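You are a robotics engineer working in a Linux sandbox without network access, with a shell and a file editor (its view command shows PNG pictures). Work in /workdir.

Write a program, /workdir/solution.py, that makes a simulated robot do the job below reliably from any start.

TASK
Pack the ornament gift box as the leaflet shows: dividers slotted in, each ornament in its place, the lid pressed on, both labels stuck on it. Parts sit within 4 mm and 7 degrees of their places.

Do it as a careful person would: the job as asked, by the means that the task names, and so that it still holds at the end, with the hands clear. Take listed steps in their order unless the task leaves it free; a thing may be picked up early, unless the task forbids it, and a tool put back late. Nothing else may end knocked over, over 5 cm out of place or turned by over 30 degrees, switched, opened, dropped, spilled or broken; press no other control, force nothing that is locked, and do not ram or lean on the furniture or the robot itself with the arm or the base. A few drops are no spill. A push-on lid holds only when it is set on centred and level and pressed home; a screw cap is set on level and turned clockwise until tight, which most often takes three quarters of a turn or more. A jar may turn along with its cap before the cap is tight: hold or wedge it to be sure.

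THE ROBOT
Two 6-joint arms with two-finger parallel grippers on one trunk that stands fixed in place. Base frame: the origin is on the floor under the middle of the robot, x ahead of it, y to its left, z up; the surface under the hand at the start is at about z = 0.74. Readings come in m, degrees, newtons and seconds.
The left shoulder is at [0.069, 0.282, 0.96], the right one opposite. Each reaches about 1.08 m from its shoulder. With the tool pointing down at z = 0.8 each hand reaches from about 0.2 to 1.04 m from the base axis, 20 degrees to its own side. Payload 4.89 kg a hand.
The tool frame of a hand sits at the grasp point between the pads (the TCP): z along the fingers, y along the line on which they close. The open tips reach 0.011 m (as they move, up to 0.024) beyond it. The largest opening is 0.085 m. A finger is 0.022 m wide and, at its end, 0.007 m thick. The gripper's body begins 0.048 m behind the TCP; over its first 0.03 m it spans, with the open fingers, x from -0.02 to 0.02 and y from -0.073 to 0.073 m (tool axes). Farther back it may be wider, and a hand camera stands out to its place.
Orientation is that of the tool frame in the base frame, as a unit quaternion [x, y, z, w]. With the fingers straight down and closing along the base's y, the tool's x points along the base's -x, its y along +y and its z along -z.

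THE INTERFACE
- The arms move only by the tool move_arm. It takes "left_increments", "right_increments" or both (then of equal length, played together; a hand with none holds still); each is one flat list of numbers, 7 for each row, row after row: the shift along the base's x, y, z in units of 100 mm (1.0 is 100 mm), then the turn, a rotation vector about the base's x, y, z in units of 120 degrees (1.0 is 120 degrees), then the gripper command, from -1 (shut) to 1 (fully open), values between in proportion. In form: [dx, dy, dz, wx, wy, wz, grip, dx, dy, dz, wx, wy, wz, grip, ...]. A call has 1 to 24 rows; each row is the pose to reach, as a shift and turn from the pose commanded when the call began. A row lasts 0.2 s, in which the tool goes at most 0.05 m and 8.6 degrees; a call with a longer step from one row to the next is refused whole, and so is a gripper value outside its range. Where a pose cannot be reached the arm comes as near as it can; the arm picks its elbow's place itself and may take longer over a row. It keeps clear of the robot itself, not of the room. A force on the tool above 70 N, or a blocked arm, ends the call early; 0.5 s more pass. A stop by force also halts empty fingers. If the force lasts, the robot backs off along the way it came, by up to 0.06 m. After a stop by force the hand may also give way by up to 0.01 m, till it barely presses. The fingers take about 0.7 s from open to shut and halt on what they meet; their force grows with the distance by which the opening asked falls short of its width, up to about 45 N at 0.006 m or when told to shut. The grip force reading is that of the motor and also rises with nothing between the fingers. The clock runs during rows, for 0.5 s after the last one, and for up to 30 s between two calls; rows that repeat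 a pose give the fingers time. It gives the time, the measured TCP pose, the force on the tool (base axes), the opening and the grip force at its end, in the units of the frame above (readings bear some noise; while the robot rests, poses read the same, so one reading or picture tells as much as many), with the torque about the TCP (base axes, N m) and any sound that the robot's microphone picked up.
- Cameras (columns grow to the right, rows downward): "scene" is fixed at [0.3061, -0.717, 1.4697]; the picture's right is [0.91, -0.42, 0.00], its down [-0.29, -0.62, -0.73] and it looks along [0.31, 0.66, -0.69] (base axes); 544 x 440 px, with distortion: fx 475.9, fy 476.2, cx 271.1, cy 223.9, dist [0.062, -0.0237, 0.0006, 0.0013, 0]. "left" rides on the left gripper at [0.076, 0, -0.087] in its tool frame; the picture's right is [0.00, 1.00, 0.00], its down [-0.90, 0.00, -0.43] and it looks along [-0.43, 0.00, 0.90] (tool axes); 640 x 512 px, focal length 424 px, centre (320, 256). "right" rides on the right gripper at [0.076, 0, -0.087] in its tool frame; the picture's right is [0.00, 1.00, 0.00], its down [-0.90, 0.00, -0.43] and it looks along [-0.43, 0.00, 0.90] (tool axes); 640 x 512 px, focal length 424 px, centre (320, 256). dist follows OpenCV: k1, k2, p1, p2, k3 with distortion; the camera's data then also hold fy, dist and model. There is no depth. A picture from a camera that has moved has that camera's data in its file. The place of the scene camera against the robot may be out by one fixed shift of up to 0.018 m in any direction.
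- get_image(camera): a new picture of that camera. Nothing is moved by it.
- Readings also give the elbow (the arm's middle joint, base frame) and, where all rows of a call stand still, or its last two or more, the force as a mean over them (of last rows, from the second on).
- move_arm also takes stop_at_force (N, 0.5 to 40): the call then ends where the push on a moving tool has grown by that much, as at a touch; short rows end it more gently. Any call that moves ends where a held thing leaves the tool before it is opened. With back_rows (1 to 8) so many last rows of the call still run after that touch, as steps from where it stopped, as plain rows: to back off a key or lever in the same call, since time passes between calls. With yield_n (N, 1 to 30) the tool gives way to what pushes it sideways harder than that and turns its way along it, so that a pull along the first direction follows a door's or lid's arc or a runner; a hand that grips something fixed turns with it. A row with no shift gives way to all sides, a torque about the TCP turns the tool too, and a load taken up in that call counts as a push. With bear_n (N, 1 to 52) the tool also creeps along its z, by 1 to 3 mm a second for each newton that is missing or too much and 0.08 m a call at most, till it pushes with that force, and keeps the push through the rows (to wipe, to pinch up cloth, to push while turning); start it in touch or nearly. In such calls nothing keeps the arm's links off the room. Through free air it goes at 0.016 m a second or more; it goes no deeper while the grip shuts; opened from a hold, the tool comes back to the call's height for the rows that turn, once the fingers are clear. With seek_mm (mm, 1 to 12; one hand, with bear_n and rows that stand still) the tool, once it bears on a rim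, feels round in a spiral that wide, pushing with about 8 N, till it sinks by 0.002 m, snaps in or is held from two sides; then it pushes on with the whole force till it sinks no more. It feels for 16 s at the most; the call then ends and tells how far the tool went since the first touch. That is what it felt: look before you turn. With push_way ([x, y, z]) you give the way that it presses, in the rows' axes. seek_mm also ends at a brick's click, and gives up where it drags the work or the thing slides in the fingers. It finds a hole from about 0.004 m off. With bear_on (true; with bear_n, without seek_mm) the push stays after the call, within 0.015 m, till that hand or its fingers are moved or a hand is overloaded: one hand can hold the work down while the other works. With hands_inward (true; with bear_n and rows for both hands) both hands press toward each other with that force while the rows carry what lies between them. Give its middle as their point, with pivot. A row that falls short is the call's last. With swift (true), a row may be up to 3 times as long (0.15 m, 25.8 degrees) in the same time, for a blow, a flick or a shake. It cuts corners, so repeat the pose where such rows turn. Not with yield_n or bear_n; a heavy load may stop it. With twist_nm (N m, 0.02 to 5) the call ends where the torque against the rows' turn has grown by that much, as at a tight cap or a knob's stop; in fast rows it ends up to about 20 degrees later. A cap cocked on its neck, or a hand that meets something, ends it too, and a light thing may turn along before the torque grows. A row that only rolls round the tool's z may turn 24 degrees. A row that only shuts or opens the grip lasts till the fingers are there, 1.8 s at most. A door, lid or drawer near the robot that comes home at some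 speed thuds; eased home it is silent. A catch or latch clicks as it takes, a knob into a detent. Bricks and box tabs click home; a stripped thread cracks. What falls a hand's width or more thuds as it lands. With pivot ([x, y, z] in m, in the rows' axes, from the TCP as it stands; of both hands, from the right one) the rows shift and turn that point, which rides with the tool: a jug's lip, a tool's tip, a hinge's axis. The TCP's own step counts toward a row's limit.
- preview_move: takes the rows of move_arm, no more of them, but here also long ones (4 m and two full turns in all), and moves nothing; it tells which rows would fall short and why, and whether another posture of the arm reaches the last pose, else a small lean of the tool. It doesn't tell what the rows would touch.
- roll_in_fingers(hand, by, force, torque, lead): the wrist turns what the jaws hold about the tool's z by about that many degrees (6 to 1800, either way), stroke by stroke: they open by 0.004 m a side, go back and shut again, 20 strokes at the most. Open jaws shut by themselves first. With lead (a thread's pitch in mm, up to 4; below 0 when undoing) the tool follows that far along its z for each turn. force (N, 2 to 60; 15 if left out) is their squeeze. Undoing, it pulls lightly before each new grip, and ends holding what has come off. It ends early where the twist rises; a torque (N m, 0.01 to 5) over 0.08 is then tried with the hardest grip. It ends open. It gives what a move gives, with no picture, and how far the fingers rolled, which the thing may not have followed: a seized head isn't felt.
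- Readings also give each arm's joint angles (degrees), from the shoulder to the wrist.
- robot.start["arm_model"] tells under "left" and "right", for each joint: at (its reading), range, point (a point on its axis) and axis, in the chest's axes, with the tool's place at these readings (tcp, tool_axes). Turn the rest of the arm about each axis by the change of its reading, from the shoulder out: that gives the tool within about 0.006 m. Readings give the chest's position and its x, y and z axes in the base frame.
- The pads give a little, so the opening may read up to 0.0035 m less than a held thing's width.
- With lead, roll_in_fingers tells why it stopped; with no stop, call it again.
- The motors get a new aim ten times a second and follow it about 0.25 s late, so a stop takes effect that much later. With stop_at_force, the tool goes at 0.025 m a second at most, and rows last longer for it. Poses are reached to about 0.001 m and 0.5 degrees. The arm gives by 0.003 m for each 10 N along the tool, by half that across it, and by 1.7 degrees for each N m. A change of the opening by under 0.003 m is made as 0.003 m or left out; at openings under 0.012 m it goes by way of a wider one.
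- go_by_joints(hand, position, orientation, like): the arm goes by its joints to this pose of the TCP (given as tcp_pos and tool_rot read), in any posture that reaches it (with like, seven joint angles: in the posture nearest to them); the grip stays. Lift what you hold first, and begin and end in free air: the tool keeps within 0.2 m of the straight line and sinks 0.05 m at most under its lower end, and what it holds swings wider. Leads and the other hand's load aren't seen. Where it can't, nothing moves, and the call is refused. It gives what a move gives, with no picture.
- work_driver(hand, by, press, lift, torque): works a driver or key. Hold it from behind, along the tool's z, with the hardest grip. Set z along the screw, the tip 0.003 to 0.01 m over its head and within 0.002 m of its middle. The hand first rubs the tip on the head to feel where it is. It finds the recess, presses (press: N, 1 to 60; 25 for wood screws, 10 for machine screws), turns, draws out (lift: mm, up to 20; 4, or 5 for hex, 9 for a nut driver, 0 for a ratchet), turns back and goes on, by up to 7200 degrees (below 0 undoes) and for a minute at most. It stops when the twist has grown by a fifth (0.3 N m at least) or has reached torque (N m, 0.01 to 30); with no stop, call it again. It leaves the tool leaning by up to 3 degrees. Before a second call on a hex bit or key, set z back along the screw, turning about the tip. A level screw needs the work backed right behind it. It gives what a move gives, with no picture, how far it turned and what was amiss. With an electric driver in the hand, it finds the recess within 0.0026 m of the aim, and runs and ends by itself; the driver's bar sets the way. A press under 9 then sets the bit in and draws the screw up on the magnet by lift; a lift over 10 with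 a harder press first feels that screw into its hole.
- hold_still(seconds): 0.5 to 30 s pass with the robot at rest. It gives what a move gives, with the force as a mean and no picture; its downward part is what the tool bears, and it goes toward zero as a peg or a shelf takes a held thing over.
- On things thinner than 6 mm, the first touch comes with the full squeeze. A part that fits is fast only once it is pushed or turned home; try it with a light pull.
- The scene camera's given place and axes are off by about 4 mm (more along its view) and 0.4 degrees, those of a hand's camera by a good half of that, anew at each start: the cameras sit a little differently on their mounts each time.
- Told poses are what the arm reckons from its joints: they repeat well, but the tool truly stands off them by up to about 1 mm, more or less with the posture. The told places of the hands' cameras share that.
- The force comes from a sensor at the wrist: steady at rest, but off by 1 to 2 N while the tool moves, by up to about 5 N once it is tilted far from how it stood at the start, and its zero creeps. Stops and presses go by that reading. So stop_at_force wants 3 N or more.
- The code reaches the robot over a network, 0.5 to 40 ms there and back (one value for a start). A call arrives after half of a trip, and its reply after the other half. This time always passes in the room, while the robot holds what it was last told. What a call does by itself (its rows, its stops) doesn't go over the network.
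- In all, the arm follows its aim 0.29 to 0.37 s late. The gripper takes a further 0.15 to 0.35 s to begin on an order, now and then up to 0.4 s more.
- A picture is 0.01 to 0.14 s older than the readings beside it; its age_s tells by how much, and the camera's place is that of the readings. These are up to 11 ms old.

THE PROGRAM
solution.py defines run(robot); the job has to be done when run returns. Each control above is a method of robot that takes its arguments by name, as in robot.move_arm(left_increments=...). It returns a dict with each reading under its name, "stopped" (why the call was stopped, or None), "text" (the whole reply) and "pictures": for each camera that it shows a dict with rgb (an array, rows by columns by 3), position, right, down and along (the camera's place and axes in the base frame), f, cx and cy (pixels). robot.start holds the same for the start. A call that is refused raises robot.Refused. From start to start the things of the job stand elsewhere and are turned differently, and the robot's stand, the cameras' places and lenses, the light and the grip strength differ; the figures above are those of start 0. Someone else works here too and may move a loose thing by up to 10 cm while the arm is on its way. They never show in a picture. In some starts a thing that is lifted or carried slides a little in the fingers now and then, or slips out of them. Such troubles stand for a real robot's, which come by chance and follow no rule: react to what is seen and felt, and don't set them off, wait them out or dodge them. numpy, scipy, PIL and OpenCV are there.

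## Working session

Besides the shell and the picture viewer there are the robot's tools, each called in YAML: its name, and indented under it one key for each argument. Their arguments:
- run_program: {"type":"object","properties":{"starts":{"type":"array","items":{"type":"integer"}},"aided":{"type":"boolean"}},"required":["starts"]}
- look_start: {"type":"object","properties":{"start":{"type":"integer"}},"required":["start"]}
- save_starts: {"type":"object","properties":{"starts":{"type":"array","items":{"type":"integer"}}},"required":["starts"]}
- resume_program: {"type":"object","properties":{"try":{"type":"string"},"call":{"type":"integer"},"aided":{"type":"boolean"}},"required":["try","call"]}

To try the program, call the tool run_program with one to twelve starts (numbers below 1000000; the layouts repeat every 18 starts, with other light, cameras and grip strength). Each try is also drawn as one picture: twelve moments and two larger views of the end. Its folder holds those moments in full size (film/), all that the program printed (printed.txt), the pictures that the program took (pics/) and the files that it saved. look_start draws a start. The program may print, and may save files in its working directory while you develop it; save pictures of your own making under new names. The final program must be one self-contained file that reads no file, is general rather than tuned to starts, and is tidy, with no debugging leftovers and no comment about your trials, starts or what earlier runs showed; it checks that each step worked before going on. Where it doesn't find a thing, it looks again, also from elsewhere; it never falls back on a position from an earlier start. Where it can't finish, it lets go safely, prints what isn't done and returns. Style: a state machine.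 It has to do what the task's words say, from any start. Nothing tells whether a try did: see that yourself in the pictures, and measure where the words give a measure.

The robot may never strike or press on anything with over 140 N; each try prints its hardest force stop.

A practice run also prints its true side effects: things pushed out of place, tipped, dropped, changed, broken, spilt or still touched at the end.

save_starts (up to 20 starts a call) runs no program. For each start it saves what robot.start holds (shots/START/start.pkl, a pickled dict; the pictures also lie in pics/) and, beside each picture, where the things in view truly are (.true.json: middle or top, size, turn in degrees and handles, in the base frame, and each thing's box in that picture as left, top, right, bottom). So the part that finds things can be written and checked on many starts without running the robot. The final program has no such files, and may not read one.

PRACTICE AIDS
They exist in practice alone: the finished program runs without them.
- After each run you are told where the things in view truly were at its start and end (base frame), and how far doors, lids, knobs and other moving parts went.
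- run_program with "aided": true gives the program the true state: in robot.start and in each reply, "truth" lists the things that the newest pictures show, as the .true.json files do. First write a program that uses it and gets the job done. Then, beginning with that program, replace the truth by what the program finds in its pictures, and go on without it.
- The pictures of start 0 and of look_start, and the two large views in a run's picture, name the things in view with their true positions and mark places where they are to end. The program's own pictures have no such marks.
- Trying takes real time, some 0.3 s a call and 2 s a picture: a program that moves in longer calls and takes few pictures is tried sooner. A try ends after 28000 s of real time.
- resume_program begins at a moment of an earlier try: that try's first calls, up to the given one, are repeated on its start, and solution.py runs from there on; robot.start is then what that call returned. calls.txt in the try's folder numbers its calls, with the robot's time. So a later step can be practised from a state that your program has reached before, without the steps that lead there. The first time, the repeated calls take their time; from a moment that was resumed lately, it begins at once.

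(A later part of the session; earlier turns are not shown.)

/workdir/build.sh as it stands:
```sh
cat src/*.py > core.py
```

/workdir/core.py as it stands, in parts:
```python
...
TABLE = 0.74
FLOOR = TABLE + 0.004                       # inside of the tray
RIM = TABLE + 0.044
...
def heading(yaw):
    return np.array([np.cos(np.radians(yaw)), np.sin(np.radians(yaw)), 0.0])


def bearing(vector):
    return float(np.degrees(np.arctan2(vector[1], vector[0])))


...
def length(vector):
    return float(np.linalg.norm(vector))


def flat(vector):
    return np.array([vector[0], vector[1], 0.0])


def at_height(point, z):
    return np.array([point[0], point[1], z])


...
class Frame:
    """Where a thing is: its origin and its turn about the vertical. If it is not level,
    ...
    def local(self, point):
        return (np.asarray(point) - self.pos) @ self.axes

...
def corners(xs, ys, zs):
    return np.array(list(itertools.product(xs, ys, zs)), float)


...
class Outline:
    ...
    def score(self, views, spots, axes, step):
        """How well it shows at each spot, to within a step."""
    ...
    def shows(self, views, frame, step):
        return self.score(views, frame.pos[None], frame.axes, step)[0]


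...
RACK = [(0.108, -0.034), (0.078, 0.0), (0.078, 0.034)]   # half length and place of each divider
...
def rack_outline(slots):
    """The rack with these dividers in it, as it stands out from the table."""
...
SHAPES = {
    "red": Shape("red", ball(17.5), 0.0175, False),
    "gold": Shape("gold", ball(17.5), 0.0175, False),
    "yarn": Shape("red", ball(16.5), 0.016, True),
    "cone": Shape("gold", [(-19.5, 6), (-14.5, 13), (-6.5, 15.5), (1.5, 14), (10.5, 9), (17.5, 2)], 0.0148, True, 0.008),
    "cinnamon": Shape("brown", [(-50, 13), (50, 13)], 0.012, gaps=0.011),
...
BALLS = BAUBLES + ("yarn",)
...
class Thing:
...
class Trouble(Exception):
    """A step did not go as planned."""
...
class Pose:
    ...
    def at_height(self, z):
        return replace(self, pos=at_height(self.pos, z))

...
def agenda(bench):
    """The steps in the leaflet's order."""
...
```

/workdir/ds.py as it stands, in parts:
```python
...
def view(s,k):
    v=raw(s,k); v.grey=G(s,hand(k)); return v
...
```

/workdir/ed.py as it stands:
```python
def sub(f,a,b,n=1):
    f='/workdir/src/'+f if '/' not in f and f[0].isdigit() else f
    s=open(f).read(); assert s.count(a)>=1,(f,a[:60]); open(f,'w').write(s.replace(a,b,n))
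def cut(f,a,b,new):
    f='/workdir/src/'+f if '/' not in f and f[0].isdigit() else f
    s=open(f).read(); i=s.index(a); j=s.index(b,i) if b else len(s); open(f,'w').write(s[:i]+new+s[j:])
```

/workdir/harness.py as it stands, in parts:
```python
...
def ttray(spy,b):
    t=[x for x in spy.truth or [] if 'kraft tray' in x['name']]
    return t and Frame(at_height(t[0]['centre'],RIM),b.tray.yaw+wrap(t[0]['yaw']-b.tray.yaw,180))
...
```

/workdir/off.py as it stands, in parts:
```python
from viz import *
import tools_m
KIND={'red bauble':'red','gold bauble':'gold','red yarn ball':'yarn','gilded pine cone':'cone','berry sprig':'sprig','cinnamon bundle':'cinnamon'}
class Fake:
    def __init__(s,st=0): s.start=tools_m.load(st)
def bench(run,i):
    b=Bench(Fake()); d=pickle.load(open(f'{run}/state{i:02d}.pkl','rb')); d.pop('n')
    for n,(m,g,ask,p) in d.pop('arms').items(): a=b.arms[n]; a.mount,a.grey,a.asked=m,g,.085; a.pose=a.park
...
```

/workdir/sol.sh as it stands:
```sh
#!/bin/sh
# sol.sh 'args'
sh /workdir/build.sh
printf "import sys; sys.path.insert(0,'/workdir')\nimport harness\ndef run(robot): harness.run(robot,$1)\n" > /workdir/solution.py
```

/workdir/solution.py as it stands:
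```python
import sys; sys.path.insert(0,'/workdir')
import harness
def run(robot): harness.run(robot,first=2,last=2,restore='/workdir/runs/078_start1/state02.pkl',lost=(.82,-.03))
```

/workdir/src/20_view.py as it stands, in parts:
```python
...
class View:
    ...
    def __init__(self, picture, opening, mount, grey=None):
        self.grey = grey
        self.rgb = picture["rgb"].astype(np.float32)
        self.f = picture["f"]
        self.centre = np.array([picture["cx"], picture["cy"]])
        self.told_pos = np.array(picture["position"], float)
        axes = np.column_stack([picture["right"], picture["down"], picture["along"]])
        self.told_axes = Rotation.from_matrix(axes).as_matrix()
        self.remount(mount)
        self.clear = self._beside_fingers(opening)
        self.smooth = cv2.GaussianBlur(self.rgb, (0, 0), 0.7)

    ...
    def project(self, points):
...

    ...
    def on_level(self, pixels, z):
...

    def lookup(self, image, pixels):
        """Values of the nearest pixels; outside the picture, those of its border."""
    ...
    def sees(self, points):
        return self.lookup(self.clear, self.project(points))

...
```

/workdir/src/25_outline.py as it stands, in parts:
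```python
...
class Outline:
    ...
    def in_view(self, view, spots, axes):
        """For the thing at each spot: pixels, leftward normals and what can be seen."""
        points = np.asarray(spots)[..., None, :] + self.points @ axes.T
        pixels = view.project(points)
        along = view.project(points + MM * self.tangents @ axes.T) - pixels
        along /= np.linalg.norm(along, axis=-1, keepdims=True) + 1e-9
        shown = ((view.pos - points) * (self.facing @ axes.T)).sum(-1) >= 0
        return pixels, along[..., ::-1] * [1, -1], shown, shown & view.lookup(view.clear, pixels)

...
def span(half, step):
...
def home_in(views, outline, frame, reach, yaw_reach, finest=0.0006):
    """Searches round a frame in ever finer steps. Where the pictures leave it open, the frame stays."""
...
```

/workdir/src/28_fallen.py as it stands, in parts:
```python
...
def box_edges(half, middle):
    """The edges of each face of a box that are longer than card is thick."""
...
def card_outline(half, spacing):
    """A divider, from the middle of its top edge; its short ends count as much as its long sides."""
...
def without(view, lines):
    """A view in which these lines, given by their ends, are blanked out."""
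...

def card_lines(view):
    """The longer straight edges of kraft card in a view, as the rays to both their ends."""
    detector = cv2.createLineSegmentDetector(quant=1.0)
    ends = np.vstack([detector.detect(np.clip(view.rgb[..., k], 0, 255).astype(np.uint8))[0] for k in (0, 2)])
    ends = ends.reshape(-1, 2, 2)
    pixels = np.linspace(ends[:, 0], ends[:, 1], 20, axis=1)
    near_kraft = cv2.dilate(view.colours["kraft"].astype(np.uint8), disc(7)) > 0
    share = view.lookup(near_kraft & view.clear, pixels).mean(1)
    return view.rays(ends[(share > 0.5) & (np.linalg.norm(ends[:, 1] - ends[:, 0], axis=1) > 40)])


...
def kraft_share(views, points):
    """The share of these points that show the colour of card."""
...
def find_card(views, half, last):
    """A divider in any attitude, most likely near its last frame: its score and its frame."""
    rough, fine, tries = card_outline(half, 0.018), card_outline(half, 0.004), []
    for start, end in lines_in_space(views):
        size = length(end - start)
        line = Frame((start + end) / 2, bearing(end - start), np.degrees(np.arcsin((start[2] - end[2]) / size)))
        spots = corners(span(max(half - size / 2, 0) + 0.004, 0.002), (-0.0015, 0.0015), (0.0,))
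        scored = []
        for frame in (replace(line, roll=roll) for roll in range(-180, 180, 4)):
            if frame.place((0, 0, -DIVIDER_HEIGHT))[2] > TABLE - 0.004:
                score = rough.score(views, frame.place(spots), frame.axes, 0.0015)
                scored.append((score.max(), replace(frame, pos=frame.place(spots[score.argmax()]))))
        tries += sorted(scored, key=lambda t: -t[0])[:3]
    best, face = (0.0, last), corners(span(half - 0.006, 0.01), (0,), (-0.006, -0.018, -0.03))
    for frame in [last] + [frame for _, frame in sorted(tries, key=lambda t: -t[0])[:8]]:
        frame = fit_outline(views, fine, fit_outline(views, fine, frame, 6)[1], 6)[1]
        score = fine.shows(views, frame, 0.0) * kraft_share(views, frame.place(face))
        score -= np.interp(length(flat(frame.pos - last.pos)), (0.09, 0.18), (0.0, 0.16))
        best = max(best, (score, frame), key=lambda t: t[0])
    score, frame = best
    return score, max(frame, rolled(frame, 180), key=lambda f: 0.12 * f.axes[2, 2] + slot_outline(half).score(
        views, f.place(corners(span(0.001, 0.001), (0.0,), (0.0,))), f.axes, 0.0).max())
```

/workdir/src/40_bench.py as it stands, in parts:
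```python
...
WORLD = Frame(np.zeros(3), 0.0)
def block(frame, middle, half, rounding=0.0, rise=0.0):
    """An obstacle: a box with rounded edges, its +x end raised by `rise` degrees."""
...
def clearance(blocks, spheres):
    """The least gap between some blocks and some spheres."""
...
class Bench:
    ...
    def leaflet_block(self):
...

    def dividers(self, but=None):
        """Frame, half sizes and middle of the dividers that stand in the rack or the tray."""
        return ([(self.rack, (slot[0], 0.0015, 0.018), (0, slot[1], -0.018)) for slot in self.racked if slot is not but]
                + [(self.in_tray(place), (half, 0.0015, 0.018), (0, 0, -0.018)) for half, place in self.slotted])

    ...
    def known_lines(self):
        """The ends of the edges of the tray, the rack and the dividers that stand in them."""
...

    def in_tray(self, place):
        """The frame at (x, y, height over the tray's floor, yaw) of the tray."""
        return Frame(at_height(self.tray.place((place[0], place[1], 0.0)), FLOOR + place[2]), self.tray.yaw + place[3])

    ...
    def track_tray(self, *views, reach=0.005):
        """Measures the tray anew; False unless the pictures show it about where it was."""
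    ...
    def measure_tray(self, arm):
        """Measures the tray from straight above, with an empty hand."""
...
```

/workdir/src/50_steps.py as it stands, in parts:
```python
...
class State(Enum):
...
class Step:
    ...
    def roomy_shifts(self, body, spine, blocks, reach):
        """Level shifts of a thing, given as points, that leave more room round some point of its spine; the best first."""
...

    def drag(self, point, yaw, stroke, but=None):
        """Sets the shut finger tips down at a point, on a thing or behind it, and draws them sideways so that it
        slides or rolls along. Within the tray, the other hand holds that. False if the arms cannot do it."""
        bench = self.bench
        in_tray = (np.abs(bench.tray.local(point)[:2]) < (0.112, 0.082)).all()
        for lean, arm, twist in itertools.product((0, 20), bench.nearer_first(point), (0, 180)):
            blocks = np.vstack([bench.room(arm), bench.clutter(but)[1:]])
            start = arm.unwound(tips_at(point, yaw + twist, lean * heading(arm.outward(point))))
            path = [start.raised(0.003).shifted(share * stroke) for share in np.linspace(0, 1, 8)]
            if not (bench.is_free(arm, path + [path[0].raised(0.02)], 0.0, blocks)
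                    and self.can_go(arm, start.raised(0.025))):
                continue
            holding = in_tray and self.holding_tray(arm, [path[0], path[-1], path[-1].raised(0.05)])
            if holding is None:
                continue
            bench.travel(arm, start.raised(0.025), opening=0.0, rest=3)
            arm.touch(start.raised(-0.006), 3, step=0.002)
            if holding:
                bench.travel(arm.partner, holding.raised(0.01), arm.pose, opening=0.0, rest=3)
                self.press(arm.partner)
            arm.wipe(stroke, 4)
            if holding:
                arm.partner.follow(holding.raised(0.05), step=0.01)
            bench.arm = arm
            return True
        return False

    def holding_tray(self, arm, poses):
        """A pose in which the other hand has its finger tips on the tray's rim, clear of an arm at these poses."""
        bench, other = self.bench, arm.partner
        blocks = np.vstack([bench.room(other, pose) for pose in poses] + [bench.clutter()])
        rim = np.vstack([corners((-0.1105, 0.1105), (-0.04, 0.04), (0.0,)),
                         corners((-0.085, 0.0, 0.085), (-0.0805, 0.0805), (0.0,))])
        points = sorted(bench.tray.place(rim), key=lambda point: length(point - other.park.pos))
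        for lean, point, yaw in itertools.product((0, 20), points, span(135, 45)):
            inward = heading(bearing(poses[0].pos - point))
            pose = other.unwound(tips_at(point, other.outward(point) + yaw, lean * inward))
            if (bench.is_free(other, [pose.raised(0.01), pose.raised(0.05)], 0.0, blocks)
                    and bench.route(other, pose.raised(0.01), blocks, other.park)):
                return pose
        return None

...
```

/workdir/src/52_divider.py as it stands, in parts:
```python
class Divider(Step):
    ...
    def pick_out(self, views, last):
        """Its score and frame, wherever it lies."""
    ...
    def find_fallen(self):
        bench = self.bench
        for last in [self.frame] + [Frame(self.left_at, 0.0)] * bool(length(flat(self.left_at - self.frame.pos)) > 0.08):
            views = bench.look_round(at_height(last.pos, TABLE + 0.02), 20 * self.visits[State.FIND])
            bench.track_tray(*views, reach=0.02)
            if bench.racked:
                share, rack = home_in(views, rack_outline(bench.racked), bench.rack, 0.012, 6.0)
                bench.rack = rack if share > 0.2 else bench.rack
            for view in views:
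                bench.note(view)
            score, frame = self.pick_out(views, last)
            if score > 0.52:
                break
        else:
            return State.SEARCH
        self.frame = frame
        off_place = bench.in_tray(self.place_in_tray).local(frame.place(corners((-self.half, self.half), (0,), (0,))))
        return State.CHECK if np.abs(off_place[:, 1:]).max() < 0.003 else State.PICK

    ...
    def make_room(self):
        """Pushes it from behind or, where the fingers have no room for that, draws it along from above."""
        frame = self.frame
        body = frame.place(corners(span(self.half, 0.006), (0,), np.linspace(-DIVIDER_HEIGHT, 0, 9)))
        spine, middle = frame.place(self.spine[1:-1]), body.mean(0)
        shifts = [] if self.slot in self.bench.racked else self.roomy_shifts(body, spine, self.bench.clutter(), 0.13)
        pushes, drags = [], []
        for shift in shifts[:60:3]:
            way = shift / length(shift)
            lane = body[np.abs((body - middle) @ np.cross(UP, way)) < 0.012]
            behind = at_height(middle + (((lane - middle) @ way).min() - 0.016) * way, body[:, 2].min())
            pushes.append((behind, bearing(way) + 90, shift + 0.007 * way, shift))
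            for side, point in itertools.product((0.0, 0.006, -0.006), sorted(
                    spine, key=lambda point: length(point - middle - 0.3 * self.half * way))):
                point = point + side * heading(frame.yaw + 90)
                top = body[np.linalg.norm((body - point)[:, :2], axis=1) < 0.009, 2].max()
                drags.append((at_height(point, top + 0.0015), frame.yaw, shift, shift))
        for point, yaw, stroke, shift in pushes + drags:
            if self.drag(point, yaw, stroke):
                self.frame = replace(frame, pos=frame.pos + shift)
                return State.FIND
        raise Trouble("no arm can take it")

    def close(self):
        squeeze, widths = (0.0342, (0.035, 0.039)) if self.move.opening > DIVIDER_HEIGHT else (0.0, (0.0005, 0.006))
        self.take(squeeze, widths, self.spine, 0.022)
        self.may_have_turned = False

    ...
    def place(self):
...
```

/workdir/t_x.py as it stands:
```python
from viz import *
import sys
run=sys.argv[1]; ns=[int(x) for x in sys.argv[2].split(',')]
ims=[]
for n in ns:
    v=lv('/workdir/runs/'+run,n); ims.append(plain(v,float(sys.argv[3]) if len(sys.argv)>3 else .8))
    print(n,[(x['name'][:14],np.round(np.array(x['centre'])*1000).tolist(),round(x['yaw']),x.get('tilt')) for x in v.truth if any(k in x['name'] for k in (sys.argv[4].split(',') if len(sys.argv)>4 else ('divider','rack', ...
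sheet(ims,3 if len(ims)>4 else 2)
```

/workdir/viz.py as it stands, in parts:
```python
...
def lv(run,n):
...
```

```bash
cd /workdir && python3 t_x.py 082_start1 188,190,192,194; cat t_fall4.py; cat src/10_geometry.py | sed -n 1,97p
```

```text
188 [('large kraft tr', [722.0, -8.0, 762.0], -83, 0), ('long divider', [723.0, -7.0, 762.0], -83, 0), ('short divider', [828.0, -13.0, 753.0], -86, 108), ('short divider', [905.0, -65.0, 764.0], -100, 0)]
190 [('large kraft tr', [722.0, -8.0, 762.0], -83, 0), ('long divider', [723.0, -7.0, 762.0], -83, 0), ('short divider', [828.0, -13.0, 753.0], -86, 108), ('short divider', [905.0, -65.0, 764.0], -100, 0)]
192 [('large kraft tr', [722.0, -8.0, 762.0], -83, 0), ('long divider', [723.0, -7.0, 762.0], -83, 0), ('short divider', [828.0, -13.0, 753.0], -86, 108), ('short divider', [905.0, -65.0, 764.0], -100, 0)]
194 [('large kraft tr', [722.0, -8.0, 762.0], -83, 0), ('long divider', [723.0, -7.0, 762.0], -83, 0), ('short divider', [828.0, -13.0, 753.0], -86, 108), ('short divider', [905.0, -65.0, 764.0], -100, 0)]
from off import *
import re,sys,os
from multiprocessing import Pool
def job(a):
    R,i,n=a
    try:
        b=bench(R,i); st=agenda(b)[i]; b.racked=[r for r in b.racked if r is not st.slot]
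        ns=sorted(int(f[1:5]) for f in os.listdir(R) if f[0]=='v' and f.endswith('pkl') and n-9<int(f[1:5])<=n)[-4:]
        vs=[lv(R,k) for k in ns]; b.tray=vs[-1].tray; b.track_tray(*vs,reach=.02); rs=0
        if b.racked:
            rs,rack=home_in(vs,rack_outline(b.racked),b.rack,.012,6.); d=length(rack.pos-b.rack.pos); b.rack=rack if rs>.2 else b.rack
        st.frame=Frame(np.array([.2,.5,.9]),0.); s,f=st.pick_out(vs); c=f.place((0,0,-.018))
        e=min([length(c-x['centre']) for v in vs for x in v.truth if x['name'].endswith(' divider')]+[9])
        # best false: blank the true one
        vs2=[without(v,np.array([f.place([e_.start,e_.end]) for e_ in box_edges(np.array([st.half,.0015,.018]),(0,0,-.018))])) for v in vs]
        s2,f2=st.pick_out(vs2)
        return '%s #%d @%d s%.2f e%.0f | other %.2f d%.0f | rack %.2f %s'%(R[5:],i,n,s,e*1000,s2,length(f2.place((0,0,-.018))-c)*1000,rs,'%.0f'%(d*1000) if rs else '')
    except Exception as e: return '%s %r'%(a,e)
jobs=[]
for R in sorted(glob.glob('runs/078*')+glob.glob('runs/057*')):
    seen=set()
    for l in open(R+'/log.txt'):
        if l[0]=='#': i=int(l[1:3])
        m=re.match(r'\s+find>\w+ @(\d+).*LOOSE',l)
        if m and (i not in seen or (R.endswith('078_start1') and int(m[1])==107)): seen.add(i); jobs.append((R,i,int(m[1])))
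with Pool(2) as p:
    for r in p.imap(job,jobs): print(r,flush=True)
import itertools
from collections import Counter
from contextlib import suppress
from copy import copy
from dataclasses import dataclass, replace
from enum import Enum
from functools import cached_property, lru_cache

import cv2
import numpy as np
from scipy.ndimage import map_coordinates
from scipy.optimize import least_squares
from scipy.spatial.transform import Rotation

MM = 0.001
UP = np.array([0.0, 0.0, 1.0])
TABLE = 0.74
FLOOR = TABLE + 0.004                       # inside of the tray
RIM = TABLE + 0.044
DOWNWARD = np.diag([-1.0, 1.0, -1.0])       # tool axes at yaw 0
CAMERA_AT = np.array([0.076, 0.0, -0.087])  # in tool axes
CAMERA_ALONG = np.array([-0.431, 0.0, 0.902])


# ------------------------------------------------------------------ geometry

def turn(vector):
    """Rotation matrix of a rotation vector in degrees."""
    return Rotation.from_rotvec(vector, degrees=True).as_matrix()


def spin(yaw):
    return turn([0.0, 0.0, yaw])


def heading(yaw):
    return np.array([np.cos(np.radians(yaw)), np.sin(np.radians(yaw)), 0.0])


def bearing(vector):
    return float(np.degrees(np.arctan2(vector[1], vector[0])))


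def wrap(angle, period=360.0):
    return (angle + period / 2) % period - period / 2


def length(vector):
    return float(np.linalg.norm(vector))


def flat(vector):
    return np.array([vector[0], vector[1], 0.0])


def at_height(point, z):
    return np.array([point[0], point[1], z])


@dataclass
class Frame:
    """Where a thing is: its origin and its turn about the vertical. If it is not level,
    `pitch` lowers its +x end and `roll` turns it about its x."""
    pos: np.ndarray
    yaw: float
    pitch: float = 0.0
    roll: float = 0.0

    @cached_property
    def axes(self):
        return Rotation.from_euler("ZYX", [self.yaw, self.pitch, self.roll], degrees=True).as_matrix()

    def place(self, local):
        return self.pos + np.asarray(local, float) @ self.axes.T

    def local(self, point):
        return (np.asarray(point) - self.pos) @ self.axes

    def moved(self, change):
        """Changed by (dx, dy, dyaw[, dz, dpitch, droll]), in millimetres and degrees."""
        dx, dy, dyaw, dz, dpitch, droll = np.r_[change, np.zeros(6 - len(change))]
        return Frame(self.pos + MM * np.array([dx, dy, dz]), self.yaw + dyaw, self.pitch + dpitch, self.roll + droll)


def frame_from(pos, axes):
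    return Frame(np.array(pos, float), *Rotation.from_matrix(axes).as_euler("ZYX", degrees=True))


def tip_reach(opening):
    """How far the finger tips stand out beyond the TCP."""
    return float(np.interp(opening, [0.0, 0.02, 0.035, 0.05, 0.065, 0.085],
                           [0.024, 0.0238, 0.0227, 0.0207, 0.0176, 0.011]))


def corners(xs, ys, zs):
    return np.array(list(itertools.product(xs, ys, zs)), float)
```

```bash
cd /workdir && grep -n "known_lines\|without(\|\.dividers(\|\.clutter(" src/*.py | cut -c1-170; sed -n 1,60p src/26_fixtures.py
```

```text
src/28_fallen.py:34:def without(view, lines):
src/40_bench.py:68:        blocks += [block(frame, middle, half) for frame, half, middle in self.dividers(but)]
src/40_bench.py:79:    def known_lines(self):
src/40_bench.py:84:        return np.array([frame.place([edge.start, edge.end]) for frame, half, middle in boxes + self.dividers()
src/40_bench.py:130:        path = self.route(arm, goal, np.vstack([self.room(arm, other_at), self.clutter()]))
src/40_bench.py:145:        blocks = np.vstack([self.room(arm), self.clutter()])
src/40_bench.py:251:        blocks = np.vstack([self.clutter()[1:], self.leaflet_block()])
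src/50_steps.py:69:        blocks = np.vstack([bench.room(arm), bench.clutter()[1:]])
src/50_steps.py:162:            blocks = np.vstack([bench.room(arm), bench.clutter(but)[1:]])
src/50_steps.py:186:        blocks = np.vstack([bench.room(other, pose) for pose in poses] + [bench.clutter()])
src/52_divider.py:28:        return find_card([without(view, self.bench.known_lines()) for view in views], self.half, last)
src/52_divider.py:103:            blocks = np.vstack([bench.room(arm), bench.clutter(but=self.slot)])
src/52_divider.py:116:        arms = [(arm, np.vstack([bench.room(arm), bench.clutter()]), self.insertions(arm.partner)[:24])
src/52_divider.py:134:        blocks = np.vstack([bench.room(arm), bench.clutter()])
src/52_divider.py:140:            room = np.vstack([bench.room(other, giving), bench.clutter()])
src/52_divider.py:181:        shifts = [] if self.slot in self.bench.racked else self.roomy_shifts(body, spine, self.bench.clutter(), 0.13)
src/55_ornament.py:145:        clutter = bench.clutter(self.thing, max(TABLE, frame.pos[2] - self.shape.rest))
src/55_ornament.py:183:        clutter = bench.clutter(self.thing, max(TABLE, frame.pos[2] - self.shape.rest))
src/55_ornament.py:186:        arms = [(arm, np.vstack([bench.room(arm), clutter]), np.vstack([bench.room(arm), bench.clutter(self.thing)]))
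src/60_lid.py:87:        clutter = bench.clutter(but=bench.lid)
src/60_lid.py:271:        blocks = np.vstack([blocks, bench.clutter()])
src/60_lid.py:300:                                          np.vstack([room, bench.clutter()[2:]]))


# ------------------------------------------------------------------ seeing the larger things

DIVIDER_TOP = TABLE + 0.042                 # as it stands in the rack
DIVIDER_HEIGHT = 0.036
LID_TOP = TABLE + 0.030                     # as it lies on the table
DISPENSER_TOP = TABLE + 0.040
LEAFLET_RISE = np.array([0.164, 0.0, 0.266])
LABEL_ROWS = (0.032, -0.032)                # on the dispenser: the price label and the caution label
LABEL_WIDTHS = (0.030, 0.025)
RACK = [(0.108, -0.034), (0.078, 0.0), (0.078, 0.034)]   # half length and place of each divider


def divider_edges(half, y=0.0):
    edges = [Edge(a, b, REDDER) for a, b, _ in sides(half, 0.0015, 0.0, (0.0, y))]
    for side in (1, -1):
        face = [(side * x, y - side * 0.0015, z) for x, z in (
            (-half, 0), (-half, -DIVIDER_HEIGHT), (-0.06, -DIVIDER_HEIGHT),
            (0.06, -DIVIDER_HEIGHT), (half, -DIVIDER_HEIGHT), (half, 0))]
        edges += [Edge(face[k], face[k + 1], WARMER, (0, -side, 0)) for k in (0, 1, 3, 4)]
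    return edges


def rack_outline(slots):
    """The rack with these dividers in it, as it stands out from the table."""
    edges = [Edge(a, b, WARMER) for a, b, _ in sides(0.053, 0.044, -0.032)]
    for half, y in slots:
        edges += divider_edges(half, y)[4:]
        for first, last in ((-half, -0.06), (0.06, half)):
            edges += [Edge((first, y - 0.0015, 0), (last, y - 0.0015, 0), WARMER, (0, 1, 0)),
                      Edge((last, y + 0.0015, 0), (first, y + 0.0015, 0), WARMER, (0, -1, 0))]
    return Outline(edges, 0.011)


TRAY_SHAPE = ([Edge(a, b, WARMER, -out) for a, b, out in sides(0.112, 0.082, 0.0)]
              + [Edge(a, b, WARMER, out) for a, b, out in sides(0.112, 0.082, TABLE - RIM)])
TRAY_ROUGH = Outline(TRAY_SHAPE, 0.016)
TRAY_FINE = Outline(TRAY_SHAPE[:4]
                    + [Edge(a, b, LIGHTER, out) for a, b, out in sides(0.112, 0.082, 0.0)]
                    + [Edge(a, b, -LIGHTER, -out) for a, b, out in sides(0.109, 0.079, 0.0)])
LID = Lines([Edge(a, b, LIGHTER) for a, b, _ in sides(0.1133, 0.0833, 0.0)])
DISPENSER_EDGES = [Edge(a, b, np.array([0.0, 1.0, -1.0])) for a, b, _ in sides(0.0255, 0.0595, 0.0)]
DISPENSER = Outline(DISPENSER_EDGES, 0.004)
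LABEL_ENDS = [[Edge(a, b, REDDER) for a, b, out in sides(0.0112, width / 2, 0.0, (-0.0384, y)) if out[0] < 1]
              for y, width in zip(LABEL_ROWS, LABEL_WIDTHS)]
LEAFLET = Outline([Edge((0, 0.21, 0), (0, -0.21, 0), LIGHTER),
                   Edge((0, -0.21, 0), LEAFLET_RISE * 0.7 + (0, -0.21, 0), LIGHTER),
                   Edge(LEAFLET_RISE * 0.7 + (0, 0.21, 0), (0, 0.21, 0), LIGHTER)], 0.015)
TABLE_END = Outline([Edge((0.42, 0, 0), (0.95, 0, 0), WARMER)], 0.01)


def scan(views, outline, spots, yaws, step):
    """Searches coarsely for an outline, and then finely: its score and frame."""
    _, frame = search_outline(views, outline, spots, yaws, step)
    return home_in(views, outline, frame, 1.5 * step, yaws[1] - yaws[0] if len(yaws) > 1 else 0.0, 0.001)


def on_kraft(views, spots):
    """Those of the spots at which some view shows kraft card."""
```

```bash
cd /workdir && cp -r src tmp/src_ctx12 && cat > e1.py <<'E'
from ed import *
cut('40_bench.py','    def dividers(self','    def in_tray','''    def boxes(self, but=None):
        """Frame, middle and half sizes of the rack, the tray's floor and walls, and the dividers that stand in them."""
        rack = [(self.rack, (0, 0, -0.035), (0.053, 0.044, 0.007))]
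        rack += [(self.rack, (0, slot[1], -0.018), (slot[0], 0.0015, 0.018)) for slot in self.racked if slot is not but]
        tray = [(self.tray, (0, 0, -0.042), (0.112, 0.082, 0.001))]
        tray += [(self.tray, (x, 0, -0.022), (0.0015, 0.082, 0.022)) for x in (-0.1105, 0.1105)]
        tray += [(self.tray, (0, y, -0.022), (0.112, 0.0015, 0.022)) for y in (-0.0805, 0.0805)]
        tray += [(self.in_tray(place), (0, 0, -0.018), (half, 0.0015, 0.018)) for half, place in self.slotted]
        return rack if but is self.tray else rack + tray

    def clutter(self, but=None, level=TABLE):
        """The table, taken to be at that level, and the low things on it."""
        blocks = [block(WORLD, (0.6, 0, level - 0.101), (1, 1, 0.1)),
                  block(self.dispenser, (-0.012, 0, -0.02), (0.04, 0.06, 0.02))]
        blocks += [block(*box) for box in self.boxes(but)]
        if self.lid and self.lid is not but:
            blocks += [block(self.lid, (0, 0, -0.015), (0.114, 0.084, 0.015)),
                       block(self.lid, (0, 0, 0), (0, 0, 0), 0.024)]
        for thing in self.things + [Thing(kind, self.in_tray(place)) for kind, place in self.packed]:
            half_length, radius = SHAPES[thing.kind].half[:2]
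            core = 0.0 if thing.kind in BALLS else max(half_length - 0.75 * radius, 0.0)
            if thing is not but:
                blocks.append(block(thing.frame, (0, 0, 0), (core, 0, 0), radius))
        return np.array(blocks)

    def is_over_tray(self, point, margin=0.0):
        return bool((np.abs(self.tray.local(point)[:2]) < np.add((0.112, 0.082), margin)).all())

''')
cut('28_fallen.py','def without(','def card_lines','''def past(view, boxes):
    """A view in which the edges of these boxes are blanked out, and what lies behind the boxes counts as hidden."""
    rays = view.rays(np.indices(view.clear.shape)[::-1].transpose(1, 2, 0))
    mask, nearest = np.ones(view.clear.shape, np.uint8), np.ones(view.clear.shape)
    for frame, middle, half in boxes:
        ends = frame.place([[edge.start, edge.end] for edge in box_edges(np.array(half), middle)])
        cv2.polylines(mask, np.rint(view.project(ends)).astype(np.int32), False, 0, 5)
        faces = [(middle - frame.local(view.pos) + side * np.array(half)) / (rays @ frame.axes) for side in (1, -1)]
        entering, leaving = np.minimum(*faces).max(-1), np.maximum(*faces).min(-1)
        nearest = np.where(entering < leaving, np.minimum(nearest, entering), nearest)
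    blanked = copy(view)
    blanked.clear, blanked.hidden_below = view.clear & (mask > 0), view.pos[2] + nearest * rays[..., 2] - 0.004
    return blanked


''')
sub('20_view.py','''        self.smooth =''','''        self.hidden_below = np.zeros((1, 1))        # heights, for each pixel or for all
        self.smooth =''')
sub('20_view.py','''        return self.lookup(self.clear, self.project(points))''','''        pixels = self.project(points)
        return self.lookup(self.clear, pixels) & (np.asarray(points)[..., 2] > self.lookup(self.hidden_below, pixels))''')
sub('25_outline.py','shown & view.lookup(view.clear, pixels)','shown & view.sees(points)')
sub('52_divider.py','''        return find_card([without(view, self.bench.known_lines()) for view in views], self.half, last)''',
'''        slots = [(self.bench.rack, (0, y, -0.029), (0.053, 0.002, 0.001)) for _, y in RACK]
        return find_card([past(view, self.bench.boxes() + slots) for view in views], self.half, last)''')
sub('52_divider.py','''            bench.track_tray(*views, reach=0.02)
''','''            if not bench.track_tray(*views, reach=0.02):
                bench.measure_tray(bench.arm)
''')
sub('50_steps.py','''        in_tray = (np.abs(bench.tray.local(point)[:2]) < (0.112, 0.082)).all()
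''','')
sub('50_steps.py','holding = in_tray and self.holding_tray(','holding = hold_tray and self.holding_tray(')
sub('50_steps.py','''    def drag(self, point, yaw, stroke, but=None):
        """Sets the shut finger tips down at a point, on a thing or behind it, and draws them sideways so that it
        slides or rolls along. Within the tray, the other hand holds that. False if the arms cannot do it."""''',
'''    def drag(self, point, yaw, stroke, hold_tray, but=None):
        """Sets the shut finger tips down at a point, on a thing or behind it, and draws them sideways so that it
        slides or rolls along. False if the arms cannot do it."""''')
sub('50_steps.py','''    def holding_tray(''','''    def draw_tray_from(self, point):
        """Slides the tray a little away from a point beside it. False if there is no room for that."""
        bench, tray = self.bench, self.bench.tray
        inward = np.clip(tray.local(point), (-0.11, -0.08, 0), (0.11, 0.08, 0)) - flat(tray.local(point))
        body = tray.place(corners(span(0.112, 0.014), span(0.082, 0.0137), (-0.035,)))
        blocks = np.vstack([bench.clutter(but=tray)[1:], bench.leaflet_block()])
        for way in tray.yaw + bearing(inward) + np.array([0, 30, -30, 55, -55]):
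            stroke = 0.035 * heading(way)
            if clearance(blocks, np.c_[body + stroke, np.zeros(len(body))]) > 0.012:
                for cell in tray.place(corners((0.0,), (-0.04, 0.04), (FLOOR - RIM,))):
                    if self.drag(cell - stroke / 2, tray.yaw + 90, stroke, False):
                        bench.tray = replace(tray, pos=tray.pos + stroke)
                        return True
        return False

    def holding_tray(''')
cut('52_divider.py','        for point, yaw, stroke, shift in pushes','    def close(self):','''        in_tray = bench.is_over_tray(middle)
        if not in_tray and any(bench.is_over_tray(point, 0.03) for point in body) and self.draw_tray_from(middle):
            return State.FIND
        for point, yaw, stroke, shift in pushes + drags:
            if self.drag(point, yaw, stroke, in_tray):
                self.frame = replace(frame, pos=frame.pos + shift)
                return State.FIND
        raise Trouble("no arm can take it")

''')
sub('52_divider.py','''        """Pushes it from behind or, where the fingers have no room for that, draws it along from above."""
        frame = self.frame''','''        """Draws the tray away from it, or else pushes it from behind, or else draws it along from above."""
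        bench, frame = self.bench, self.frame''')
sub('52_divider.py','shifts = [] if self.slot in self.bench.racked else self.roomy_shifts(body, spine, self.bench.clutter(), 0.13)','shifts = [] if self.slot in bench.racked else self.roomy_shifts(body, spine, bench.clutter(), 0.13)')
E
python3 e1.py && sh build.sh && cat > t_fall4.py <<'E'
from off import *
import re,sys,os
from multiprocessing import Pool
def job(a):
    R,i,n=a
    try:
        b=bench(R,i); st=agenda(b)[i]; b.racked=[r for r in b.racked if r is not st.slot]
        ns=sorted(int(f[1:5]) for f in os.listdir(R) if f[0]=='v' and f.endswith('pkl') and n-9<int(f[1:5])<=n)[-4:]
        vs=[lv(R,k) for k in ns]; b.tray=ttray(vs[-1]) or vs[-1].tray; b.track_tray(*vs,reach=.02); rs=0
        if b.racked:
            rs,rack=home_in(vs,rack_outline(b.racked),b.rack,.012,6.); d=length(rack.pos-b.rack.pos); b.rack=rack if rs>.2 else b.rack
        tr=[x for v in vs for x in v.truth if x['name'].endswith(' divider') and (x['name'][0]=='l')==(i==1)]
        near=min(tr,key=lambda x:length(flat(np.array(x['centre'])-np.mean([v.on_level(v.centre,TABLE) for v in vs],0))))
        last=Frame(at_height(near['centre'],.9),0.)
        t0=time.process_time(); s,f=st.pick_out(vs,last); c=f.place((0,0,-.018)); t0=time.process_time()-t0
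        e=min([length(c-x['centre']) for x in tr]+[9])
        vs2=[past(v,[(f,(0,0,-.018),(st.half,.0015,.018))]) for v in vs]
        s2,f2=st.pick_out(vs2,last)
        return '%s #%d @%d s%.2f e%.0f | other %.2f d%.0f | rack %.2f cpu %.0f'%(R[5:],i,n,s,e*1000,s2,length(f2.place((0,0,-.018))-c)*1000,rs,t0)
    except Exception as e: return '%s %r'%(a,e)
import time
jobs=[]
for R in sorted(glob.glob('runs/078*')+glob.glob('runs/057*')+glob.glob('runs/08[02]*')):
    seen=set()
    for l in open(R+'/log.txt'):
        if l[0]=='#': i=int(l[1:3])
        m=re.match(r'\s+find>\w+ @(\d+).*LOOSE',l)
        if m and (i not in seen or R[5:7]=='08'): seen.add(i); jobs.append((R,i,int(m[1])))
with Pool(2) as p:
    for r in p.imap(job,jobs): print(r,flush=True)
E
OMP_NUM_THREADS=1 timeout 570 python3 t_fall4.py
```

```text
057_start0 #1 @60 s0.70 e1 | other 0.49 d185 | rack 0.43 cpu 19
057_start0 #2 @110 s0.82 e1 | other 0.27 d67 | rack 0.41 cpu 12
057_start0 #3 @173 s0.70 e1 | other 0.13 d191 | rack 0.00 cpu 11
057_start10 #1 @60 s0.76 e1 | other 0.49 d275 | rack 0.16 cpu 18
057_start10 #2 @110 s0.84 e1 | other 0.33 d192 | rack 0.40 cpu 5
057_start10 #3 @157 s0.73 e0 | other 0.25 d251 | rack 0.00 cpu 9
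057_start13 #1 @60 s0.84 e1 | other 0.21 d231 | rack 0.40 cpu 23
057_start13 #2 @111 s0.81 e2 | other 0.15 d210 | rack 0.38 cpu 12
057_start13 #3 @172 s0.72 e1 | other 0.17 d264 | rack 0.00 cpu 12
057_start3 #1 @60 s0.82 e2 | other 0.34 d226 | rack 0.42 cpu 11
057_start4 #1 @59 s0.75 e2 | other 0.20 d279 | rack 0.20 cpu 13
057_start7 #1 @60 s0.81 e1 | other 0.48 d188 | rack 0.40 cpu 17
057_start7 #2 @122 s0.82 e1 | other 0.20 d91 | rack 0.37 cpu 5
057_start7 #3 @185 s0.72 e1 | other 0.21 d130 | rack 0.00 cpu 10
078_start0 #1 @60 s0.65 e4 | other 0.50 d188 | rack 0.43 cpu 10
078_start1 #1 @60 s0.81 e2 | other 0.41 d201 | rack 0.40 cpu 17
078_start1 #2 @89 s0.58 e1 | other 0.19 d145 | rack 0.28 cpu 12
078_start12 #1 @60 s0.80 e1 | other 0.18 d248 | rack 0.32 cpu 17
078_start12 #2 @200 s0.75 e2 | other 0.33 d219 | rack 0.40 cpu 6
078_start12 #3 @259 s0.79 e1 | other 0.46 d63 | rack 0.00 cpu 6
078_start2 #1 @59 s0.83 e2 | other 0.31 d229 | rack 0.37 cpu 12
078_start2 #2 @122 s0.72 e1 | other 0.43 d251 | rack 0.21 cpu 7
078_start2 #3 @170 s0.85 e0 | other 0.10 d222 | rack 0.00 cpu 5
078_start3 #1 @60 s0.88 e1 | other 0.29 d225 | rack 0.41 cpu 13
078_start3 #2 @111 s0.85 e2 | other 0.14 d176 | rack 0.37 cpu 7
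078_start3 #3 @158 s0.83 e2 | other 0.05 d274 | rack 0.00 cpu 12
078_start4 #1 @60 s0.89 e2 | other 0.16 d167 | rack 0.41 cpu 16
078_start4 #2 @110 s0.83 e2 | other 0.29 d253 | rack 0.27 cpu 8
078_start4 #3 @171 s0.84 e2 | other 0.14 d174 | rack 0.00 cpu 10
078_start6 #1 @59 s0.80 e2 | other 0.49 d170 | rack 0.36 cpu 13
078_start6 #2 @123 s0.85 e1 | other 0.13 d178 | rack 0.41 cpu 5
078_start6 #3 @171 s0.83 e2 | other 0.10 d149 | rack 0.00 cpu 5
078_start7 #1 @60 s0.78 e1 | other 0.50 d196 | rack 0.41 cpu 15
078_start7 #2 @110 s0.71 e1 | other 0.40 d140 | rack 0.35 cpu 4
078_start7 #3 @160 s0.82 e1 | other 0.26 d86 | rack 0.00 cpu 10
080_start1 #2 @77 s0.45 e181 | other 0.58 d181 | rack 0.28 cpu 10
080_start1 #2 @108 s0.21 e80 | other 0.19 d45 | rack 0.31 cpu 11
080_start1 #2 @145 s0.67 e1 | other 0.30 d180 | rack 0.37 cpu 8
080_start1 #2 @167 s0.65 e1 | other 0.19 d233 | rack 0.38 cpu 9
080_start1 #2 @180 s0.73 e0 | other 0.20 d157 | rack 0.23 cpu 7
080_start1 #2 @193 s0.73 e1 | other 0.23 d156 | rack 0.25 cpu 10
080_start1 #2 @206 s0.72 e1 | other 0.19 d137 | rack 0.26 cpu 8
080_start1 #2 @227 s0.83 e1 | other 0.47 d237 | rack 0.14 cpu 8
082_start1 #2 @77 s0.43 e181 | other 0.58 d181 | rack 0.30 cpu 9
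082_start1 #2 @108 s0.22 e80 | other 0.19 d46 | rack 0.32 cpu 8
```

```bash
cd /workdir && cat > e1.py <<'E'
from ed import *
sub('28_fallen.py','''    rough, fine, tries = card_outline(half, 0.018), card_outline(half, 0.004), []
''','''    rough, fine, tries = card_outline(half, 0.018), card_outline(half, 0.004), []

    def handicap(frame):
        return np.interp(length(flat(frame.pos - last.pos)), (0.09, 0.18), (0.0, 0.16))

''')
sub('28_fallen.py','''scored.append((score.max(), replace(frame, pos=frame.place(spots[score.argmax()]))))''','''frame = replace(frame, pos=frame.place(spots[score.argmax()]))
                scored.append((score.max() - handicap(frame), frame))''')
sub('28_fallen.py','''        score = fine.shows(views, frame, 0.0) * kraft_share(views, frame.place(face))
        score -= np.interp(length(flat(frame.pos - last.pos)), (0.09, 0.18), (0.0, 0.16))
''','''        score = fine.shows(views, frame, 0.0) * kraft_share(views, frame.place(face)) - handicap(frame)
''')
sub('28_fallen.py','key=lambda t: -t[0])[:8]]','key=lambda t: -t[0])[:10]]')
E
python3 e1.py && sh build.sh && sed -i "s/for R in sorted(.*/for R in sorted(sum([glob.glob('runs\/'+a+'*') for a in sys.argv[1:]],[])):/" t_fall4.py && OMP_NUM_THREADS=1 timeout 570 python3 t_fall4.py 082 078_start1 078_start0;  sh sol.sh "first=2,last=2,restore='/workdir/runs/078_start1/state02.pkl',lost=(.82,-.03)"
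```

```text
078_start0 #1 @60 s0.65 e4 | other 0.50 d188 | rack 0.43 cpu 10
078_start1 #1 @60 s0.81 e2 | other 0.41 d201 | rack 0.40 cpu 18
078_start1 #2 @89 s0.58 e1 | other 0.19 d145 | rack 0.28 cpu 12
078_start12 #1 @60 s0.80 e1 | other 0.28 d252 | rack 0.32 cpu 17
078_start12 #2 @200 s0.75 e2 | other 0.33 d219 | rack 0.40 cpu 7
078_start12 #3 @259 s0.79 e1 | other 0.46 d63 | rack 0.00 cpu 6
082_start1 #2 @77 s0.44 e181 | other 0.58 d181 | rack 0.30 cpu 10
082_start1 #2 @108 s0.19 e63 | other 0.22 d46 | rack 0.32 cpu 8
082_start1 #2 @145 s0.40 e181 | other 0.34 d122 | rack 0.36 cpu 7
082_start1 #2 @181 s0.66 e1 | other 0.17 d157 | rack 0.34 cpu 8
082_start1 #2 @194 s0.66 e1 | other 0.24 d143 | rack 0.26 cpu 10
```

resume_program:
  try: "078_start1"
  call: 89
  aided: true

```text
start 1: the program ran to its end; ended at 447 s after 86 calls; force stops 0; side effects: none; picture: runs/083_start1/film.png
truly, at the start (base frame, m): large kraft tray middle [0.718, -0.04, 0.762], turned -91.0 degrees; long divider middle [0.84, -0.054, 0.764], turned -100.0 degrees; short divider middle [0.874, -0.06, 0.764], turned -100.0 degrees; short divider middle [0.907, -0.066, 0.764], turned -100.0 degrees; red bauble middle [0.585, 0.425, 0.76], turned -40.0 degrees; red bauble middle [0.57, 0.105, 0.76], turned -2.0 degrees; gold bauble middle [0.462, 0.294, 0.76], turned -93.0 degrees; gold bauble middle [0.675, 0.185, 0.764], turned -102.0 degrees; red yarn ball middle [0.593, -0.073, 0.756], turned -86.0 degrees; red yarn ball middle [0.571, 0.207, 0.756], turned 78.0 degrees; gilded pine cone middle [0.773, 0.32, 0.759], turned 180.0 degrees; gilded pine cone middle [0.773, 0.2, 0.759], turned 0.0 degrees; berry sprig middle [0.856, 0.285, 0.758], turned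 148.0 degrees; cinnamon bundle middle [0.903, 0.152, 0.756], turned -95.0 degrees; berry sprig middle [1.008, 0.29, 0.754], turned 35.0 degrees; cinnamon bundle middle [0.813, 0.462, 0.752], turned 32.0 degrees
truly, at the end (base frame, m): large kraft tray middle [0.712, -0.038, 0.762], turned -91.0 degrees; long divider middle [0.712, -0.039, 0.762], turned -91.0 degrees; short divider middle [0.713, 0.019, 0.762], turned -2.0 degrees; short divider middle [0.919, -0.052, 0.764], turned -106.0 degrees; red bauble middle [0.585, 0.425, 0.76], turned -40.0 degrees; red bauble middle [0.57, 0.105, 0.76], turned -2.0 degrees; gold bauble middle [0.462, 0.294, 0.76], turned -93.0 degrees; gold bauble middle [0.675, 0.185, 0.764], turned -102.0 degrees; red yarn ball middle [0.593, -0.073, 0.756], turned -86.0 degrees; red yarn ball middle [0.571, 0.207, 0.756], turned 78.0 degrees; gilded pine cone middle [0.773, 0.32, 0.759], turned 180.0 degrees; gilded pine cone middle [0.773, 0.2, 0.759], turned 0.0 degrees; berry sprig middle [0.856, 0.285, 0.758], turned 148.0 degrees; cinnamon bundle middle [0.903, 0.152, 0.756], turned -95.0 degrees; berry sprig middle [1.008, 0.29, 0.754], turned 35.0 degrees; cinnamon bundle middle [0.813, 0.462, 0.752], turned 32.0 degrees
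The box is packed.
calls 154 pics 19 t 446.8
```

```bash
cd /workdir && cat runs/083_start1/log.txt; grep -A5 "make_room" runs/083_start1/moves.txt | cut -c1-150 | head -50; python3 t_x.py 082_start1 71,73,75,77 >/dev/null
```

```text
#2 the first short divider  @68 t=0
   find>pick @77 cpu 15 LOOSE p2 r-115 z12 e1.3 t116
   pick>make_room @77 cpu 1
   make_room>find @81 cpu 1
   find>pick @99 cpu 25 LOOSE p1 r-116 z12 e1.9 t117
   pick>make_room @99 cpu 1
   make_room>find @103 cpu 1
   find>pick @112 cpu 12 LOOSE p-0 r-115 z10 e2.2 t116
   pick>hand_over @123 cpu 1 left lean 24 yaw 72 open 45 w 35.5 ASIDE
   hand_over>place @133 cpu 0
   place>check @145 cpu 0 trayerr [ 0.1  1.6 -0.5]
   check>done @153 cpu 0 trayerr [-0.4  1.2  0.1]
The box is packed.
calls 154 pics 19 t 446.8
-- the first short divider make_room
78 r t245 [823.6  -8.6 806.2] F [ 0.3 -0.6  0.3] T [90. 30. 30.] w 0.0 rows 14 stop None 
79 r t249 [823.6  -8.5 778.4] F [-0.3 -0.1  1.4] T [ 20. -30.  30.] w 0.0 rows 16 stop 3 stopped in row 16 (right hand): the force on the tool change
80 r t254 [831.9  74.8 767.9] F [-0.1 -0.6  0.6] T [100. -40.  10.] w 0.0 rows 22 stop None 
81 r t256 [831.7  74.6 817.7] F [-0.3 -0.1  0.4] T [ 20. -60.   0.] w 0.0 rows 7 stop None 
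-- the first short divider find
--
-- the first short divider make_room
100 r t323 [828.7   4.9 806.3] F [-0.1 -0.4  0.5] T [ 60. -40.  20.] w 0.0 rows 16 stop None 
101 r t327 [828.4   5.  777.1] F [-0.2 -0.2  1.7] T [ 10. -10.  20.] w 0.0 rows 16 stop 3 stopped in row 16 (right hand): the force on the tool change
102 r t331 [844.4  22.2 776.8] F [-1.4 -1.5  4.1] T [-70. -70.   0.] w 0.0 rows 14 stop None 
103 r t333 [843.9  22.8 824.7] F [ 0.   0.  -0.1] T [ 10. -20.  10.] w 0.0 rows 7 stop None 
-- the first short divider find
```

View /workdir/tmp/a.png

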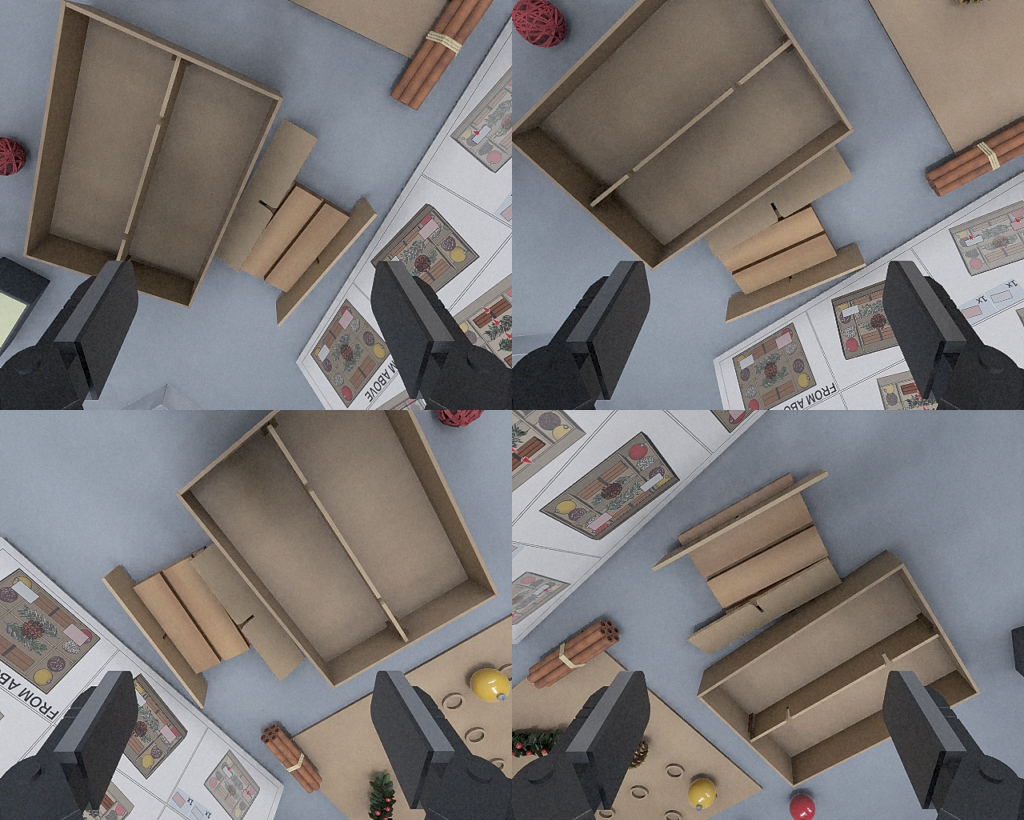

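```bash
cd /workdir && cat > e1.py <<'E'
from ed import *
sub('50_steps.py','''        for way in tray.yaw + bearing(inward) + np.array([0, 30, -30, 55, -55]):
            stroke = 0.035 * heading(way)
            if clearance(blocks, np.c_[body + stroke, np.zeros(len(body))]) > 0.012:''','''        for distance, way in itertools.product((0.035, 0.018), (0, 30, -30, 55, -55)):
            stroke = distance * heading(tray.yaw + bearing(inward) + way)
            if clearance(blocks, np.c_[body + stroke, np.zeros(len(body))]) > 0.006:''')
E
python3 e1.py; sh sol.sh "last=3,drop=True"
```

```text
(no output)
```

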